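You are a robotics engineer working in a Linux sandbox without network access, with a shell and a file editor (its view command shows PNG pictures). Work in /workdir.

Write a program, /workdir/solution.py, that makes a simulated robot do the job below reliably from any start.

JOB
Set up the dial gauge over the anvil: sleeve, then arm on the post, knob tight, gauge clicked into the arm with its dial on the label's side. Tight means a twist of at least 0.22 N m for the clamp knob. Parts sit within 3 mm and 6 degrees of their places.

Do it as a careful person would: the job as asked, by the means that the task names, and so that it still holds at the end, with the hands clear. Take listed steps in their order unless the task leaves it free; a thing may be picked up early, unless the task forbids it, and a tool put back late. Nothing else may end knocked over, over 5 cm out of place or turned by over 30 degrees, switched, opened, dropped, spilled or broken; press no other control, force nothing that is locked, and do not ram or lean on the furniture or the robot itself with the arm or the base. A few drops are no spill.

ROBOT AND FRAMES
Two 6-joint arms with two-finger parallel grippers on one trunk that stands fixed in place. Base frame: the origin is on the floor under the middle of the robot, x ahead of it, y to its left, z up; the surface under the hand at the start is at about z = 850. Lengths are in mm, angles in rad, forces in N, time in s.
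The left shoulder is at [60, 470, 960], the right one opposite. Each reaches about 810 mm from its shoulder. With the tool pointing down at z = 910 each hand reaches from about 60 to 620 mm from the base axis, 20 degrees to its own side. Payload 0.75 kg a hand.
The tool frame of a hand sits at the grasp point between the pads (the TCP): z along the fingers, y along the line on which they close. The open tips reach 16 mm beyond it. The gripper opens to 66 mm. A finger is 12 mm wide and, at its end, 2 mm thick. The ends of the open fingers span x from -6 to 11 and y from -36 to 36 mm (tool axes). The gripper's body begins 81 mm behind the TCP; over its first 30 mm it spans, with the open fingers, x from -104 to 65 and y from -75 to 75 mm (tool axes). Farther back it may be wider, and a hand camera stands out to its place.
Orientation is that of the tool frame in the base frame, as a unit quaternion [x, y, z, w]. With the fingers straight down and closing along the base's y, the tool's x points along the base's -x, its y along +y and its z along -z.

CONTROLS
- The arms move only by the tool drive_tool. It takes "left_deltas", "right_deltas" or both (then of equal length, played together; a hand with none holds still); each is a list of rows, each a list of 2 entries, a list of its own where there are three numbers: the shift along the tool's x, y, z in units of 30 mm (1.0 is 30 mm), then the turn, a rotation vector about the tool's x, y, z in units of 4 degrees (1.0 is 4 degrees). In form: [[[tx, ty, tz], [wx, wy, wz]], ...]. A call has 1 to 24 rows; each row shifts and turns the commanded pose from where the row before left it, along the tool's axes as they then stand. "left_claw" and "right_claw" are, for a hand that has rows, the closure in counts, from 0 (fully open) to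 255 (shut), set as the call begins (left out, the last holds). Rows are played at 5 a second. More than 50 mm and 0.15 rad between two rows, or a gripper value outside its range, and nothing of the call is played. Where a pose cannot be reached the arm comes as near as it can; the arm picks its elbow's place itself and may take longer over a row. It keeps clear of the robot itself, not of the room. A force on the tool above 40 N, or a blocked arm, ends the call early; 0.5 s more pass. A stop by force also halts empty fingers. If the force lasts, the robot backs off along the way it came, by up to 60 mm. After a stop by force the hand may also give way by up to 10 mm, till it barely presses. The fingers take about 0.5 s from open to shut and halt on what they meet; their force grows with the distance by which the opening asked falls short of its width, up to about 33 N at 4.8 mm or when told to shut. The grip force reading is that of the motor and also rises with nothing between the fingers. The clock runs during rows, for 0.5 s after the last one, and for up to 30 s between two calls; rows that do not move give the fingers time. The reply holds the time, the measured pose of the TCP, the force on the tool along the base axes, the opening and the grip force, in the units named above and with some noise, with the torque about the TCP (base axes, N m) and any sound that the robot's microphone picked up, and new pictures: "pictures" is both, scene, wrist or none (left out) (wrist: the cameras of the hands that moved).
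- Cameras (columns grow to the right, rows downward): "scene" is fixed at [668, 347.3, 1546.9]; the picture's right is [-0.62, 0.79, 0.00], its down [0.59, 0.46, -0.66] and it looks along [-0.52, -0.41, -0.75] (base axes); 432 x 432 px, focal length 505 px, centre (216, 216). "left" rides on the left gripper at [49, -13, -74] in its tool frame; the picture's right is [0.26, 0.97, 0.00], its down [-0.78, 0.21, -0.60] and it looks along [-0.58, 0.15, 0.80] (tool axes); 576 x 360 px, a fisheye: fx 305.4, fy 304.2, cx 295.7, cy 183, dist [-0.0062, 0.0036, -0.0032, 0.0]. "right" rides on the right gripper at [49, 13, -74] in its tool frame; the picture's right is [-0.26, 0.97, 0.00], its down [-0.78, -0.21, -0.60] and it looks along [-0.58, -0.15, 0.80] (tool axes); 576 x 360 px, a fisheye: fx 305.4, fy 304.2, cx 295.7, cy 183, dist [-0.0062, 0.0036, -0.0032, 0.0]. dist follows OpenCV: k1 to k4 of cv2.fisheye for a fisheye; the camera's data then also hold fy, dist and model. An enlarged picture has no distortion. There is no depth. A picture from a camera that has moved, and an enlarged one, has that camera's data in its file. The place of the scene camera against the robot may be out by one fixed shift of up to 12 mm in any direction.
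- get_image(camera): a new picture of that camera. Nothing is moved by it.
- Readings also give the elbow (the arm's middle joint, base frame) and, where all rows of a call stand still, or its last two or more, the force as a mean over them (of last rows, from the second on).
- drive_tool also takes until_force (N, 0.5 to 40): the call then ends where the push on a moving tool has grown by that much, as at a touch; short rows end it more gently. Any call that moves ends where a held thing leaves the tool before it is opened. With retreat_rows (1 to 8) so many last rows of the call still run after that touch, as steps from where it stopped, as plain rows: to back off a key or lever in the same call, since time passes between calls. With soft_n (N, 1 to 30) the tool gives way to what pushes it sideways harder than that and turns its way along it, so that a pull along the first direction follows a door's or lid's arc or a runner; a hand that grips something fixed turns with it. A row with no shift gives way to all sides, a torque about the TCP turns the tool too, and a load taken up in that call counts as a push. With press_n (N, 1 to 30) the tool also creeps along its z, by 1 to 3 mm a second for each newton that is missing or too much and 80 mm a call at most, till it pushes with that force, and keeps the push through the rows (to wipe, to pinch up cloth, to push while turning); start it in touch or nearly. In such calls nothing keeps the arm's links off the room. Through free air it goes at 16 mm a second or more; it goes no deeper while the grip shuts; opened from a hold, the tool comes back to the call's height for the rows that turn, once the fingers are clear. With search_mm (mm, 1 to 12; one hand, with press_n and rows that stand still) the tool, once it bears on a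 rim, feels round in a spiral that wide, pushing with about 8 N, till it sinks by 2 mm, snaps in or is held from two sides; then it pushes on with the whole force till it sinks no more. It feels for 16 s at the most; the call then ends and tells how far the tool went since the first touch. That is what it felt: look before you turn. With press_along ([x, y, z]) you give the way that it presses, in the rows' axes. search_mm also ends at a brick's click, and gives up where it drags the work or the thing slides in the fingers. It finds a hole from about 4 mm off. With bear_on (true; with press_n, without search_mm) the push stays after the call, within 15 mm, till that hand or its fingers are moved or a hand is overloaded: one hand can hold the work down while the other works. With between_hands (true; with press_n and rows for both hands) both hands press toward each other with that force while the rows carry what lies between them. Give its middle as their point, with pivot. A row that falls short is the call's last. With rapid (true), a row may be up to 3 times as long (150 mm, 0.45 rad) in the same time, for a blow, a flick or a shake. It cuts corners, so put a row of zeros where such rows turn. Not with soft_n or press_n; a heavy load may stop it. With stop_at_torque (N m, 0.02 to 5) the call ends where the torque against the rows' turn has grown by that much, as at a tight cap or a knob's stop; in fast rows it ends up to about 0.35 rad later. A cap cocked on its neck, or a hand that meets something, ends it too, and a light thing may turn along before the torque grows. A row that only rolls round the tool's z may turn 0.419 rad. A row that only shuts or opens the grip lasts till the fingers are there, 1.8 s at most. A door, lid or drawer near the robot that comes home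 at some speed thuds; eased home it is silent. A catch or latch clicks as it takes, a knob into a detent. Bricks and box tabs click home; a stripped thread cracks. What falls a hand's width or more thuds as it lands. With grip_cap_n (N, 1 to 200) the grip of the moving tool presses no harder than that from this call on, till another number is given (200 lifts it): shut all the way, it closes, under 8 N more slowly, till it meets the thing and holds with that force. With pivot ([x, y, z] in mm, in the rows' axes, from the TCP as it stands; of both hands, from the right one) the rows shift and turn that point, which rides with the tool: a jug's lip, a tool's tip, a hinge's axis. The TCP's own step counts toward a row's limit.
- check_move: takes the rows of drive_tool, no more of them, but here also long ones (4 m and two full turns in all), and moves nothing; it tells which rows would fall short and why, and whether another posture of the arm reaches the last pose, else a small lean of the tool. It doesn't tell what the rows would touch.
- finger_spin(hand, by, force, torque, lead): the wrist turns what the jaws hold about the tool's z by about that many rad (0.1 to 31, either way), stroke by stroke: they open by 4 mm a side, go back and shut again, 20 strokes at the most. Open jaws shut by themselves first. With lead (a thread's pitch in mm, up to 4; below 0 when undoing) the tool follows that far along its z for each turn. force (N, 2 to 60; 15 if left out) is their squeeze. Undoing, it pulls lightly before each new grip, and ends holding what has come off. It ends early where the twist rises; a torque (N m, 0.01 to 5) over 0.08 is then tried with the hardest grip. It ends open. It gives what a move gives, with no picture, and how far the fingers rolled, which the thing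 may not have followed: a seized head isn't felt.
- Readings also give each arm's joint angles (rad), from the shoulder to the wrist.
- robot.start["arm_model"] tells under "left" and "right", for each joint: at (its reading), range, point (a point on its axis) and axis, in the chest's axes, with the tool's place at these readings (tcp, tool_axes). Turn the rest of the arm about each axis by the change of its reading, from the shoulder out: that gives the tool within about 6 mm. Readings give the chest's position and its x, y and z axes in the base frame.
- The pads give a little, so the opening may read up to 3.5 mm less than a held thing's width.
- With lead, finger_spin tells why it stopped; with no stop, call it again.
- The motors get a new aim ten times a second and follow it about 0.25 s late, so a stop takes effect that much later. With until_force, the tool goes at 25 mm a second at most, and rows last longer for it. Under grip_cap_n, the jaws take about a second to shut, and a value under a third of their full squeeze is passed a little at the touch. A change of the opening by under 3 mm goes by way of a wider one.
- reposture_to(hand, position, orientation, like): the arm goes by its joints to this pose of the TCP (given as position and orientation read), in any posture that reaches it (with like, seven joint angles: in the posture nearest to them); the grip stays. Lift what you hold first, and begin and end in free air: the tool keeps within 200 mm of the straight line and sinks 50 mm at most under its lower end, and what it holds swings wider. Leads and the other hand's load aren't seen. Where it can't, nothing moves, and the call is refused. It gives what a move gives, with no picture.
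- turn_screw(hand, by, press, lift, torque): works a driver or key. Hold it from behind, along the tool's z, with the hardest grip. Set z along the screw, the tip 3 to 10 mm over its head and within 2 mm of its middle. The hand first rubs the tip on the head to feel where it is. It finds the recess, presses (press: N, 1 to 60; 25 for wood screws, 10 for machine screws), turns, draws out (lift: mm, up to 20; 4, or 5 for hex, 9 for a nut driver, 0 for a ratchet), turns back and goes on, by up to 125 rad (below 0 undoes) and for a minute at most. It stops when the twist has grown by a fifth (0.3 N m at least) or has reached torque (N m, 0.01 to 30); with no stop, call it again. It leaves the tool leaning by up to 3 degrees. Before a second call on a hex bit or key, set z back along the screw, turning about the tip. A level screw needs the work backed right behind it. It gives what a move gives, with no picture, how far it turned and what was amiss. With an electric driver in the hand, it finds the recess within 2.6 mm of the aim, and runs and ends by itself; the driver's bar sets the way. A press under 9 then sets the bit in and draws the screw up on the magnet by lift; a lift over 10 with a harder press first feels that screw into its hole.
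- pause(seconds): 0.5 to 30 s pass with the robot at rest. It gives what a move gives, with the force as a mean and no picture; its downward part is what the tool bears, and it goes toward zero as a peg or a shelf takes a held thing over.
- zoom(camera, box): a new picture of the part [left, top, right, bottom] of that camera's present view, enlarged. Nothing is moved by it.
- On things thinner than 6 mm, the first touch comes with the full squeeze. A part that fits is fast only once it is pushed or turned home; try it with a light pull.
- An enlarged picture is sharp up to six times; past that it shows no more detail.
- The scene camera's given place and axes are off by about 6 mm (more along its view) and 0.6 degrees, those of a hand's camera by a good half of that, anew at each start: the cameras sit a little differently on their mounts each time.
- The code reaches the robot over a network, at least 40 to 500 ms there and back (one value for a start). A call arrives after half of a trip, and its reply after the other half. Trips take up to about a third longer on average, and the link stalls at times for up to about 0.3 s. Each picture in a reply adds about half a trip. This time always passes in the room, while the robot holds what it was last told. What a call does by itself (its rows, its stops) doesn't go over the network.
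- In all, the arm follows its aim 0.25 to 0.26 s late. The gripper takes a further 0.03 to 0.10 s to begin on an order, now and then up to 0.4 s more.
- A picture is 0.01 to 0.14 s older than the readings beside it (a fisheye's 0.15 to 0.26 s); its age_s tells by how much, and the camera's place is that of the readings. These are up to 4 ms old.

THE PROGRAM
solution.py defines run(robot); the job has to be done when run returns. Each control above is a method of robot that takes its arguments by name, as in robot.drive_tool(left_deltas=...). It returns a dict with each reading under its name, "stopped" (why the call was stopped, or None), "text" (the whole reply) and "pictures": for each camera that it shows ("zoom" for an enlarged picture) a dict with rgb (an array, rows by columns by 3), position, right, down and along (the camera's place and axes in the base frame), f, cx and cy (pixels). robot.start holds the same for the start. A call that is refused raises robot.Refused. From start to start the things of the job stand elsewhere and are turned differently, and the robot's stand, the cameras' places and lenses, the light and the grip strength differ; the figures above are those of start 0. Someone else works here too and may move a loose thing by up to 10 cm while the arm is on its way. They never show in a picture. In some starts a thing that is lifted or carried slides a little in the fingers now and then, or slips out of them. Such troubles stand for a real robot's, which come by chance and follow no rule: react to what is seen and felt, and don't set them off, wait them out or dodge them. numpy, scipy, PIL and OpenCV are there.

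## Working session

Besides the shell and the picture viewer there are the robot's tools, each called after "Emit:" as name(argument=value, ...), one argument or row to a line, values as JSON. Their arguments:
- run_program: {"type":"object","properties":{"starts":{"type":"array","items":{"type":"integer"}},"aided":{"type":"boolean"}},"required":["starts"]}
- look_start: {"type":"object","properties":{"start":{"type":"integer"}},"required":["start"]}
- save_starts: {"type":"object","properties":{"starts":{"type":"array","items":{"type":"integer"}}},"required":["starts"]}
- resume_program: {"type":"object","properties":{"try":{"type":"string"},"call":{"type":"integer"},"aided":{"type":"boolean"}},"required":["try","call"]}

Start 0 reads:
t: 0.0
left_position: [348.4, 231.8, 1074.9]
left_orientation: [0.001, 1.0, 0.006, -0.008]
left_contact_force: [0.9, -0.3, 0.0]
left_wrist_torque: [-0.02, 0.0, 0.0]
left_width: 66.0
left_grasp_force: 0.0
left_joint angles: [0.689, 0.063, 0.0, 1.443, 0.002, 1.655, 0.686]
left_elbow: [121.1, 420.0, 1256.0]
right_position: [283.5, -51.8, 1073.2]
right_orientation: [-0.004, 1.0, -0.01, -0.005]
right_contact_force: [-0.2, 0.1, -1.0]
right_wrist_torque: [-0.02, 0.01, -0.05]
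right_width: 66.0
right_grasp_force: 0.0
right_joint angles: [1.08, 0.463, 0.0, 0.869, 0.002, 1.833, 1.072]
right_elbow: [147.9, -304.9, 1202.1]
chest position: [0.0, -0.0, 960.0]
chest axes: [[1.0, 0.0, 0.0], [0.0, 1.0, 0.0], [0.0, 0.0, 1.0]]
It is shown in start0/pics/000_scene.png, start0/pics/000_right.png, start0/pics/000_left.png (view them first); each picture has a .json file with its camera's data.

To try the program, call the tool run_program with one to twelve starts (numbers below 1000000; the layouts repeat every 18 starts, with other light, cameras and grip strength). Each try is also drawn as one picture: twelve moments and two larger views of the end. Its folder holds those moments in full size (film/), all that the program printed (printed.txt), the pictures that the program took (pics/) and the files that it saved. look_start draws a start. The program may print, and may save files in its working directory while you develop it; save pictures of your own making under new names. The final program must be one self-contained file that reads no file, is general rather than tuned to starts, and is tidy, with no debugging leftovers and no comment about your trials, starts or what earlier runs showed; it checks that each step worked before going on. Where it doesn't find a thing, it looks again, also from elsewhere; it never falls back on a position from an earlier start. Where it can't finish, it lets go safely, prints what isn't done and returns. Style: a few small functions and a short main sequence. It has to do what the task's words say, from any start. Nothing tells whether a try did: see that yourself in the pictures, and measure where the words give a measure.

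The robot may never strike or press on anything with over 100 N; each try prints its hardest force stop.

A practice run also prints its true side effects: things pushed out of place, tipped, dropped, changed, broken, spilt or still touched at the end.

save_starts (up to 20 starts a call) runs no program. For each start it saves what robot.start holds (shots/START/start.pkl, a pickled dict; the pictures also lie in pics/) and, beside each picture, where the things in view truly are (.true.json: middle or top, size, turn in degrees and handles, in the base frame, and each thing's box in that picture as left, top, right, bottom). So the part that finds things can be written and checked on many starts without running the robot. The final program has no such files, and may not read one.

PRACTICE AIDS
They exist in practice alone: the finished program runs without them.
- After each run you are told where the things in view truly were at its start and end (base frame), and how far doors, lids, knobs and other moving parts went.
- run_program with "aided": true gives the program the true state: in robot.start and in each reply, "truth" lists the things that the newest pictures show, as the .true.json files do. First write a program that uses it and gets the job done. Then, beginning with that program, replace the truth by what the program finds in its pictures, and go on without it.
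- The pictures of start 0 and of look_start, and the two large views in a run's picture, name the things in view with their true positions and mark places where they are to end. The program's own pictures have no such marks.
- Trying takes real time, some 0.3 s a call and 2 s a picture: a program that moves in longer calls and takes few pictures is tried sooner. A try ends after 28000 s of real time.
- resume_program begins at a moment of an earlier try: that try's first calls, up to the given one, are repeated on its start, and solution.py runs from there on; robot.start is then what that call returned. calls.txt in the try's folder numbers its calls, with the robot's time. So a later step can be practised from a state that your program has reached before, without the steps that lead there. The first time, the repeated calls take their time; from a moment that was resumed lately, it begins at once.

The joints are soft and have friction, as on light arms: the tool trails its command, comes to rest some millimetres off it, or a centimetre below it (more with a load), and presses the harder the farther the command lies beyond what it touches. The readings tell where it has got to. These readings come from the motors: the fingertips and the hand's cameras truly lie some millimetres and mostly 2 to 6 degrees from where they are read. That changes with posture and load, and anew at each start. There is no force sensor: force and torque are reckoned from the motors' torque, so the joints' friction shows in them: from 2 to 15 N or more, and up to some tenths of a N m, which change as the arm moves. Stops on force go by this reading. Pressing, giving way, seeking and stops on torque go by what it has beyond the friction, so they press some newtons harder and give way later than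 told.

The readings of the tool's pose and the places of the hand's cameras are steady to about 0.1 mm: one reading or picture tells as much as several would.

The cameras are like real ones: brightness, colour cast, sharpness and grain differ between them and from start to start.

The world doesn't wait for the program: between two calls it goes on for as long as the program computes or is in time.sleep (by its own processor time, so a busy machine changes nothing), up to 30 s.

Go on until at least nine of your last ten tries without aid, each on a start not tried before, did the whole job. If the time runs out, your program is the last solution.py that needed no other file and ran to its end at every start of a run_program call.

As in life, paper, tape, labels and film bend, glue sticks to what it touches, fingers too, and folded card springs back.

```bash
cd /workdir; ls -laR . | head -50; cat start0/pics/*.json; nproc; free -g; python3 -V; pip list 2>/dev/null | head -50
```

```text
.:
total 16
drwxr-xr-x  4 agent agent 4096 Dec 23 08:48 .
drwxr-xr-x 22 root  root  4096 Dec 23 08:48 ..
drwxr-xr-x  2 agent agent 4096 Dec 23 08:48 pics
drwxr-xr-x  3 agent agent 4096 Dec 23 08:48 start0

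./pics:
total 8
drwxr-xr-x 2 agent agent 4096 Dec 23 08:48 .
drwxr-xr-x 4 agent agent 4096 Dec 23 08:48 ..

./start0:
total 12
drwxr-xr-x 3 agent agent 4096 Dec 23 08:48 .
drwxr-xr-x 4 agent agent 4096 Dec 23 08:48 ..
drwxr-xr-x 2 agent agent 4096 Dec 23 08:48 pics

./start0/pics:
total 880
drwxr-xr-x 2 agent agent   4096 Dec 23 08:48 .
drwxr-xr-x 3 agent agent   4096 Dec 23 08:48 ..
-rw-r--r-- 1 agent agent    270 Jan  1  1970 000_left.json
-rw-r--r-- 1 agent agent 326244 Jan  1  1970 000_left.png
-rw-r--r-- 1 agent agent    270 Jan  1  1970 000_right.json
-rw-r--r-- 1 agent agent 244305 Jan  1  1970 000_right.png
-rw-r--r-- 1 agent agent    196 Jan  1  1970 000_scene.json
-rw-r--r-- 1 agent agent 306252 Jan  1  1970 000_scene.png
{"position": [300.8, 218.7, 1150.3], "right": [-0.2547, 0.9669, 0.0156], "down": [0.7853, 0.1974, 0.5867], "along": [0.5642, 0.1617, -0.8096], "f": 305.4, "cx": 295.7, "cy": 183.0, "fy": 304.2, "dist": [-0.0062, 0.0036, -0.0032, 0.0], "model": "fisheye", "age_s": 0.229}{"position": [235.6, -37.8, 1148.3], "right": [0.247, 0.9688, -0.0214], "down": [0.7842, -0.1868, 0.5918], "along": [0.5693, -0.163, -0.8058], "f": 305.4, "cx": 295.7, "cy": 183.0, "fy": 304.2, "dist": [-0.0062, 0.0036, -0.0032, 0.0], "model": "fisheye", "age_s": 0.234}{"position": [668.0, 347.3, 1546.9], "right": [-0.6172, 0.7868, 0.0], "down": [0.5882, 0.4614, -0.6642], "along": [-0.5226, -0.4099, -0.7476], "f": 504.8, "cx": 216.0, "cy": 216.0, "age_s": 0.124}2
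               total        used        free      shared  buff/cache   available
Mem:               3           0           3           0           0           3
Swap:              0           0           0
Python 3.13.15
```

View /workdir/start0/pics/000_scene.png

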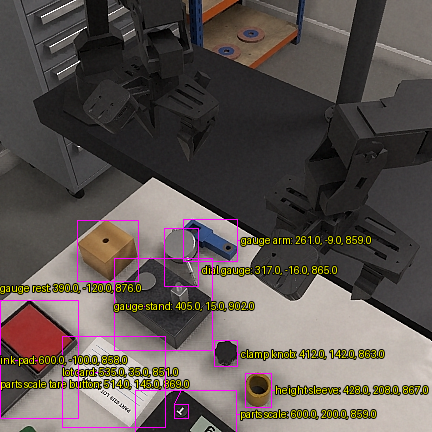

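View /workdir/start0/pics/000_right.png

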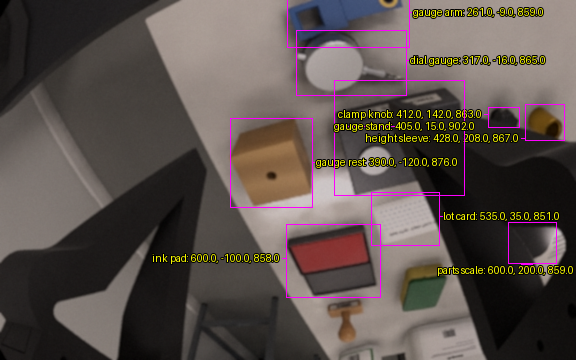

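View /workdir/start0/pics/000_left.png

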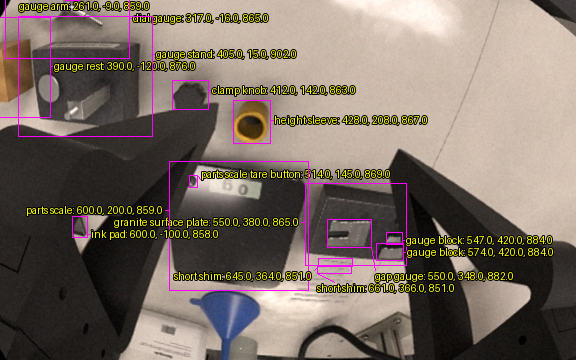

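Emit:
save_starts(
  starts=[0,1,2,3,4,5,6,7,8,9,10,11,12,13,14,15,16,17],
)

```text
shots/0: start.pkl, pics/000_scene.true.json, pics/000_right.true.json, pics/000_left.true.json
shots/1: start.pkl, pics/000_scene.true.json, pics/000_right.true.json, pics/000_left.true.json
shots/2: start.pkl, pics/000_scene.true.json, pics/000_right.true.json, pics/000_left.true.json
shots/3: start.pkl, pics/000_scene.true.json, pics/000_right.true.json, pics/000_left.true.json
shots/4: start.pkl, pics/000_scene.true.json, pics/000_right.true.json, pics/000_left.true.json
shots/5: start.pkl, pics/000_scene.true.json, pics/000_right.true.json, pics/000_left.true.json
shots/6: start.pkl, pics/000_scene.true.json, pics/000_right.true.json, pics/000_left.true.json
shots/7: start.pkl, pics/000_scene.true.json, pics/000_right.true.json, pics/000_left.true.json
shots/8: start.pkl, pics/000_scene.true.json, pics/000_right.true.json, pics/000_left.true.json
shots/9: start.pkl, pics/000_scene.true.json, pics/000_right.true.json, pics/000_left.true.json
shots/10: start.pkl, pics/000_scene.true.json, pics/000_right.true.json, pics/000_left.true.json
shots/11: start.pkl, pics/000_scene.true.json, pics/000_right.true.json, pics/000_left.true.json
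shots/12: start.pkl, pics/000_scene.true.json, pics/000_right.true.json, pics/000_left.true.json
shots/13: start.pkl, pics/000_scene.true.json, pics/000_right.true.json, pics/000_left.true.json
shots/14: start.pkl, pics/000_scene.true.json, pics/000_right.true.json, pics/000_left.true.json
shots/15: start.pkl, pics/000_scene.true.json, pics/000_right.true.json, pics/000_left.true.json
shots/16: start.pkl, pics/000_scene.true.json, pics/000_right.true.json, pics/000_left.true.json
shots/17: start.pkl, pics/000_scene.true.json, pics/000_right.true.json, pics/000_left.true.json
```

Emit:
look_start(
  start=1,
)

```text
t: 0.0
left_position: [286.2, 45.1, 1073.2]
left_orientation: [0.002, 1.0, 0.011, -0.006]
left_contact_force: [0.1, -0.5, -0.2]
left_wrist_torque: [-0.02, 0.03, -0.01]
left_width: 66.0
left_grasp_force: 0.1
left_joint angles: [1.082, 0.503, 0.0, 0.803, 0.0, 1.861, 1.077]
left_elbow: [152.7, 295.9, 1194.0]
right_position: [304.5, -180.0, 1075.0]
right_orientation: [-0.002, 1.0, -0.008, -0.007]
right_contact_force: [0.2, -0.2, -0.2]
right_wrist_torque: [-0.01, -0.03, -0.01]
right_width: 66.0
right_grasp_force: 0.0
right_joint angles: [0.869, 0.082, 0.0, 1.419, 0.002, 1.66, 0.866]
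right_elbow: [113.9, -405.8, 1254.0]
chest position: [-0.1, 0.1, 959.9]
chest axes: [[1.0, -0.0002, 0.0], [0.0002, 1.0, 0.0], [0.0, 0.0, 1.0]]
pictures: runs/002_start1/pics/000_scene.png, runs/002_start1/pics/000_right.png, runs/002_start1/pics/000_left.png
```

```bash
cd /workdir; cat shots/0/pics/000_scene.true.json; echo; cat shots/0/pics/000_right.true.json; echo; python3 -c "
import pickle
d=pickle.load(open('shots/0/start.pkl','rb'))
for k,v in d.items():
    if k=='pictures':
        for c,p in v.items(): print(c,{a:(b.shape if hasattr(b,'shape') else b) for a,b in p.items()})
    else: print(k,v)
"; python3 -c "import numpy,scipy,cv2,PIL; print(numpy.__version__,scipy.__version__,cv2.__version__,PIL.__version__)"; python3 -c "import matplotlib"; which gcc g++ cc
```

```text
{"time_s": 0.0, "things": [{"name": "height sleeve", "centre": [428.0, 208.0, 867.0], "size": [34.0, 34.0, 35.0], "yaw": 160.0, "tilt": 0, "foot_top_z": [850.0, 885.0], "box": [245, 373, 271, 407]}, {"name": "gauge arm", "centre": [261.0, -9.0, 859.0], "size": [99.0, 32.0, 18.0], "yaw": 92.0, "tilt": 0, "foot_top_z": [850.0, 868.0], "box": [183, 219, 237, 261]}, {"name": "clamp knob", "centre": [412.0, 142.0, 863.0], "size": [34.0, 34.0, 27.0], "yaw": -36.0, "tilt": 0, "foot_top_z": [850.0, 877.0], "box": [214, 340, 237, 366]}, {"name": "dial gauge", "centre": [317.0, -16.0, 865.0], "size": [56.0, 21.0, 111.0], "yaw": -33.0, "tilt": 79, "foot_top_z": [837.0, 893.0], "box": [164, 228, 198, 286]}, {"name": "gauge rest", "centre": [390.0, -120.0, 876.0], "size": [64.0, 64.0, 52.0], "yaw": -90.0, "tilt": 0, "foot_top_z": [850.0, 902.0], "box": [77, 220, 138, 281]}, {"name": "gauge stand", "centre": [405.0, 15.0, 902.0], "size": [124.0, 84.0, 105.0], "yaw": -90.0, "tilt": 0, "foot_top_z": [850.0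, 955.0], "box": [114, 258, 212, 350]}, {"name": "parts scale tare button", "centre": [514.0, 145.0, 869.0], "handles": [[514.0, 145.0, 871.0]], "moves": "slides", "axis": [0.0, 0.0, -1.0], "now": -0.0, "shut_open": [0.0, 2.0], "box": [174, 404, 188, 418]}, {"name": "gap gauge", "centre": [550.0, 348.0, 882.0], "size": [50.0, 44.0, 5.0], "yaw": -82.0, "tilt": 0, "foot_top_z": [880.0, 885.0]}, {"name": "granite surface plate", "centre": [550.0, 380.0, 865.0], "size": [150.0, 100.0, 30.0], "yaw": -90.0, "tilt": 0, "foot_top_z": [850.0, 880.0]}, {"name": "parts scale", "centre": [600.0, 200.0, 859.0], "size": [170.0, 220.0, 18.0], "yaw": -90.0, "tilt": 0, "foot_top_z": [850.0, 868.0], "box": [135, 390, 236, 432]}, {"name": "gauge block", "centre": [547.0, 420.0, 884.0], "size": [35.0, 10.0, 9.0], "yaw": -87.0, "tilt": 0, "foot_top_z": [880.0, 889.0]}, {"name": "lot card", "centre": [535.0, 35.0, 851.0], "size": [127.0, 76.0, 2.0], "yaw": -86.0, "tilt": 0, "foot_top_z": [849.0, 853.0], "box": [62, 336, 165, 427]}, {"name": "gauge block", "centre": [574.0, 420.0, 884.0], "size": [35.0, 20.0, 9.0], "yaw": -84.0, "tilt": 0, "foot_top_z": [880.0, 889.0]}, {"name": "ink pad", "centre": [600.0, -100.0, 858.0], "size": [110.0, 144.0, 16.0], "yaw": -90.0, "tilt": 0, "foot_top_z": [850.0, 866.0], "box": [0, 300, 78, 418]}, {"name": "short shim", "centre": [645.0, 364.0, 851.0], "size": [56.0, 5.0, 2.0], "yaw": -93.0, "tilt": 0, "foot_top_z": [850.0, 852.0]}, {"name": "short shim", "centre": [661.0, 366.0, 851.0], "size": [56.0, 5.0, 2.0], "yaw": -93.0, "tilt": 0, "foot_top_z": [850.0, 852.0]}]}
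{"time_s": 0.0, "things": [{"name": "height sleeve", "centre": [428.0, 208.0, 867.0], "size": [34.0, 34.0, 35.0], "yaw": 160.0, "tilt": 0, "foot_top_z": [850.0, 885.0], "box": [525, 104, 564, 140]}, {"name": "gauge arm", "centre": [261.0, -9.0, 859.0], "size": [99.0, 32.0, 18.0], "yaw": 92.0, "tilt": 0, "foot_top_z": [850.0, 868.0], "box": [287, -23, 409, 47]}, {"name": "clamp knob", "centre": [412.0, 142.0, 863.0], "size": [34.0, 34.0, 27.0], "yaw": -36.0, "tilt": 0, "foot_top_z": [850.0, 877.0], "box": [488, 107, 519, 127]}, {"name": "dial gauge", "centre": [317.0, -16.0, 865.0], "size": [56.0, 21.0, 111.0], "yaw": -33.0, "tilt": 79, "foot_top_z": [837.0, 893.0], "box": [296, 30, 406, 95]}, {"name": "gauge rest", "centre": [390.0, -120.0, 876.0], "size": [64.0, 64.0, 52.0], "yaw": -90.0, "tilt": 0, "foot_top_z": [850.0, 902.0], "box": [230, 118, 312, 207]}, {"name": "gauge stand", "centre": [405.0, 15.0, 902.0], "size": [124.0, 84.0, 105.0], "yaw": -90.0, "tilt": 0, "foot_top_z": [850.0, 955.0], "box": [334, 80, 464, 195]}, {"name": "parts scale tare button", "centre": [514.0, 145.0, 869.0], "handles": [[514.0, 145.0, 871.0]], "moves": "slides", "axis": [0.0, 0.0, -1.0], "now": -0.0, "shut_open": [0.0, 2.0]}, {"name": "gap gauge", "centre": [550.0, 348.0, 882.0], "size": [50.0, 44.0, 5.0], "yaw": -82.0, "tilt": 0, "foot_top_z": [880.0, 885.0]}, {"name": "granite surface plate", "centre": [550.0, 380.0, 865.0], "size": [150.0, 100.0, 30.0], "yaw": -90.0, "tilt": 0, "foot_top_z": [850.0, 880.0]}, {"name": "parts scale", "centre": [600.0, 200.0, 859.0], "size": [170.0, 220.0, 18.0], "yaw": -90.0, "tilt": 0, "foot_top_z": [850.0, 868.0], "box": [508, 222, 556, 263]}, {"name": "gauge block", "centre": [547.0, 420.0, 884.0], "size": [35.0, 10.0, 9.0], "yaw": -87.0, "tilt": 0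, "foot_top_z": [880.0, 889.0]}, {"name": "lot card", "centre": [535.0, 35.0, 851.0], "size": [127.0, 76.0, 2.0], "yaw": -86.0, "tilt": 0, "foot_top_z": [849.0, 853.0], "box": [371, 192, 439, 245]}, {"name": "gauge block", "centre": [574.0, 420.0, 884.0], "size": [35.0, 20.0, 9.0], "yaw": -84.0, "tilt": 0, "foot_top_z": [880.0, 889.0]}, {"name": "ink pad", "centre": [600.0, -100.0, 858.0], "size": [110.0, 144.0, 16.0], "yaw": -90.0, "tilt": 0, "foot_top_z": [850.0, 866.0], "box": [286, 224, 380, 297]}, {"name": "short shim", "centre": [645.0, 364.0, 851.0], "size": [56.0, 5.0, 2.0], "yaw": -93.0, "tilt": 0, "foot_top_z": [850.0, 852.0]}, {"name": "short shim", "centre": [661.0, 366.0, 851.0], "size": [56.0, 5.0, 2.0], "yaw": -93.0, "tilt": 0, "foot_top_z": [850.0, 852.0]}]}
stopped None
text t: 0.0
left_position: [348.4, 231.8, 1074.9]
left_orientation: [0.001, 1.0, 0.006, -0.008]
left_contact_force: [0.9, -0.3, 0.0]
left_wrist_torque: [-0.02, 0.0, 0.0]
left_width: 66.0
left_grasp_force: 0.0
left_joint angles: [0.689, 0.063, 0.0, 1.443, 0.002, 1.655, 0.686]
left_elbow: [121.1, 420.0, 1256.0]
right_position: [283.5, -51.8, 1073.2]
right_orientation: [-0.004, 1.0, -0.01, -0.005]
right_contact_force: [-0.2, 0.1, -1.0]
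right_wrist_torque: [-0.02, 0.01, -0.05]
right_width: 66.0
right_grasp_force: 0.0
right_joint angles: [1.08, 0.463, 0.0, 0.869, 0.002, 1.833, 1.072]
right_elbow: [147.9, -304.9, 1202.1]
chest position: [0.0, -0.0, 960.0]
chest axes: [[1.0, 0.0, 0.0], [0.0, 1.0, 0.0], [0.0, 0.0, 1.0]]
t 0.0
left_position [348.4, 231.8, 1074.9]
left_orientation [0.001, 1.0, 0.006, -0.008]
left_contact_force [0.9, -0.3, 0.0]
left_wrist_torque [-0.02, 0.0, 0.0]
left_width 66.0
left_grasp_force 0.0
left_joint angles [0.689, 0.063, 0.0, 1.443, 0.002, 1.655, 0.686]
left_elbow [121.1, 420.0, 1256.0]
right_position [283.5, -51.8, 1073.2]
right_orientation [-0.004, 1.0, -0.01, -0.005]
right_contact_force [-0.2, 0.1, -1.0]
right_wrist_torque [-0.02, 0.01, -0.05]
right_width 66.0
right_grasp_force 0.0
right_joint angles [1.08, 0.463, 0.0, 0.869, 0.002, 1.833, 1.072]
right_elbow [147.9, -304.9, 1202.1]
chest position [0.0, -0.0, 960.0]
chest axes [[1.0, 0.0, 0.0], [0.0, 1.0, 0.0], [0.0, 0.0, 1.0]]
scene {'position': (3,), 'right': (3,), 'down': (3,), 'along': (3,), 'f': 504.8, 'cx': 216.0, 'cy': 216.0, 'age_s': 0.124, 'rgb': (432, 432, 3)}
right {'position': (3,), 'right': (3,), 'down': (3,), 'along': (3,), 'f': 305.4, 'cx': 295.7, 'cy': 183.0, 'fy': 304.2, 'dist': (4,), 'model': 'fisheye', 'age_s': 0.234, 'rgb': (360, 576, 3)}
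left {'position': (3,), 'right': (3,), 'down': (3,), 'along': (3,), 'f': 305.4, 'cx': 295.7, 'cy': 183.0, 'fy': 304.2, 'dist': (4,), 'model': 'fisheye', 'age_s': 0.229, 'rgb': (360, 576, 3)}
arm_model {'left': {'at': [0.68958, 0.06353, 0.0, 1.44339, 0.00105, 1.6551, 0.68661], 'range': [[-3.05433, 3.05433], [-1.81514, 1.22173], [0.0, 0.0], [0.03491, 3.10669], [-3.05433, 3.05433], [-1.8326, 2.19911], [-3.05433, 3.05433]], 'point': [[60.0, 470.0, -48.0], [60.0, 470.0, 0.0], [60.0, 470.0, 0.0], [120.6, 420.1, 295.6], [274.6, 293.1, 308.4], [351.6, 229.6, 314.7], [349.8, 230.9, 210.0]], 'axis': [[0.0, 0.0, -1.0], [0.6362, 0.7716, 0.0], [0.0, 0.0, 0.0], [0.6362, 0.7716, 0.0], [-0.77, 0.6349, -0.0638], [0.6362, 0.7715, -0.0011], [0.0165, -0.0122, 0.9998]], 'slides': [False, False, False, False, False, False, False], 'tcp': [348.3, 232.0, 115.0], 'tool_axes': [[-0.9999, 0.002, 0.0157], [0.0022, 0.9999, 0.0121], [-0.0157, 0.0122, -0.9998]]}, 'right': {'at': [1.08001, 0.46234, 0.0, 0.86917, 0.0014, 1.8326, 1.07093], 'range': [[-3.05433, 3.05433], [-1.81514, 1.22173], [0.0, 0.0], [0.03491, 3.10669], [-3.05433, 3.05433], [-1.8326, 2.19911], [-3.05433, 3.05433]], 'point': [[60.0, -470.0, -48.1], [60.0, -470.0, 0.0], [60.0, -470.0, 0.0], [148.2, -305.0, 242.0], [239.8, -133.6, 289.4], [285.5, -47.9, 313.1], [284.3, -49.9, 208.3]], 'axis': [[0.0, 0.0, 1.0], [-0.882, 0.4713, 0.0], [0.0, 0.0, 0.0], [-0.882, 0.4713, 0.0], [0.4579, 0.8568, 0.237], [-0.8821, 0.471, 0.0013], [-0.0117, -0.0192, -0.9997]], 'slides': [False, False, False, False, False, False, False], 'tcp': [283.3, -51.8, 113.4], 'tool_axes': [[-0.9999, -0.0086, 0.0111], [-0.0088, 0.9998, -0.0191], [-0.0109, -0.0192, -0.9998]]}}
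2.3.5 1.16.1 4.12.0 12.3.0Traceback (most recent call last):
  File "<string>", line 1, in <module>
    import matplotlib
ModuleNotFoundError: No module named 'matplotlib'
which: no gcc in (/usr/local/sbin:/usr/local/bin:/usr/sbin:/usr/bin:/sbin:/bin)
which: no g++ in (/usr/local/sbin:/usr/local/bin:/usr/sbin:/usr/bin:/sbin:/bin)
which: no cc in (/usr/local/sbin:/usr/local/bin:/usr/sbin:/usr/bin:/sbin:/bin)
```

```bash
cd /workdir; mkdir -p tmp; python3 -c "
import cv2,numpy as np
for k in range(3):
    ims=[cv2.resize(cv2.imread(f'shots/{i}/pics/000_scene.png'),None,fx=1.4,fy=1.4,interpolation=cv2.INTER_CUBIC) for i in range(6*k,6*k+6)]
    cv2.imwrite(f'tmp/m{k}.png',np.vstack([np.hstack(ims[:3]),np.hstack(ims[3:])]))
"
```

```text
(no output)
```

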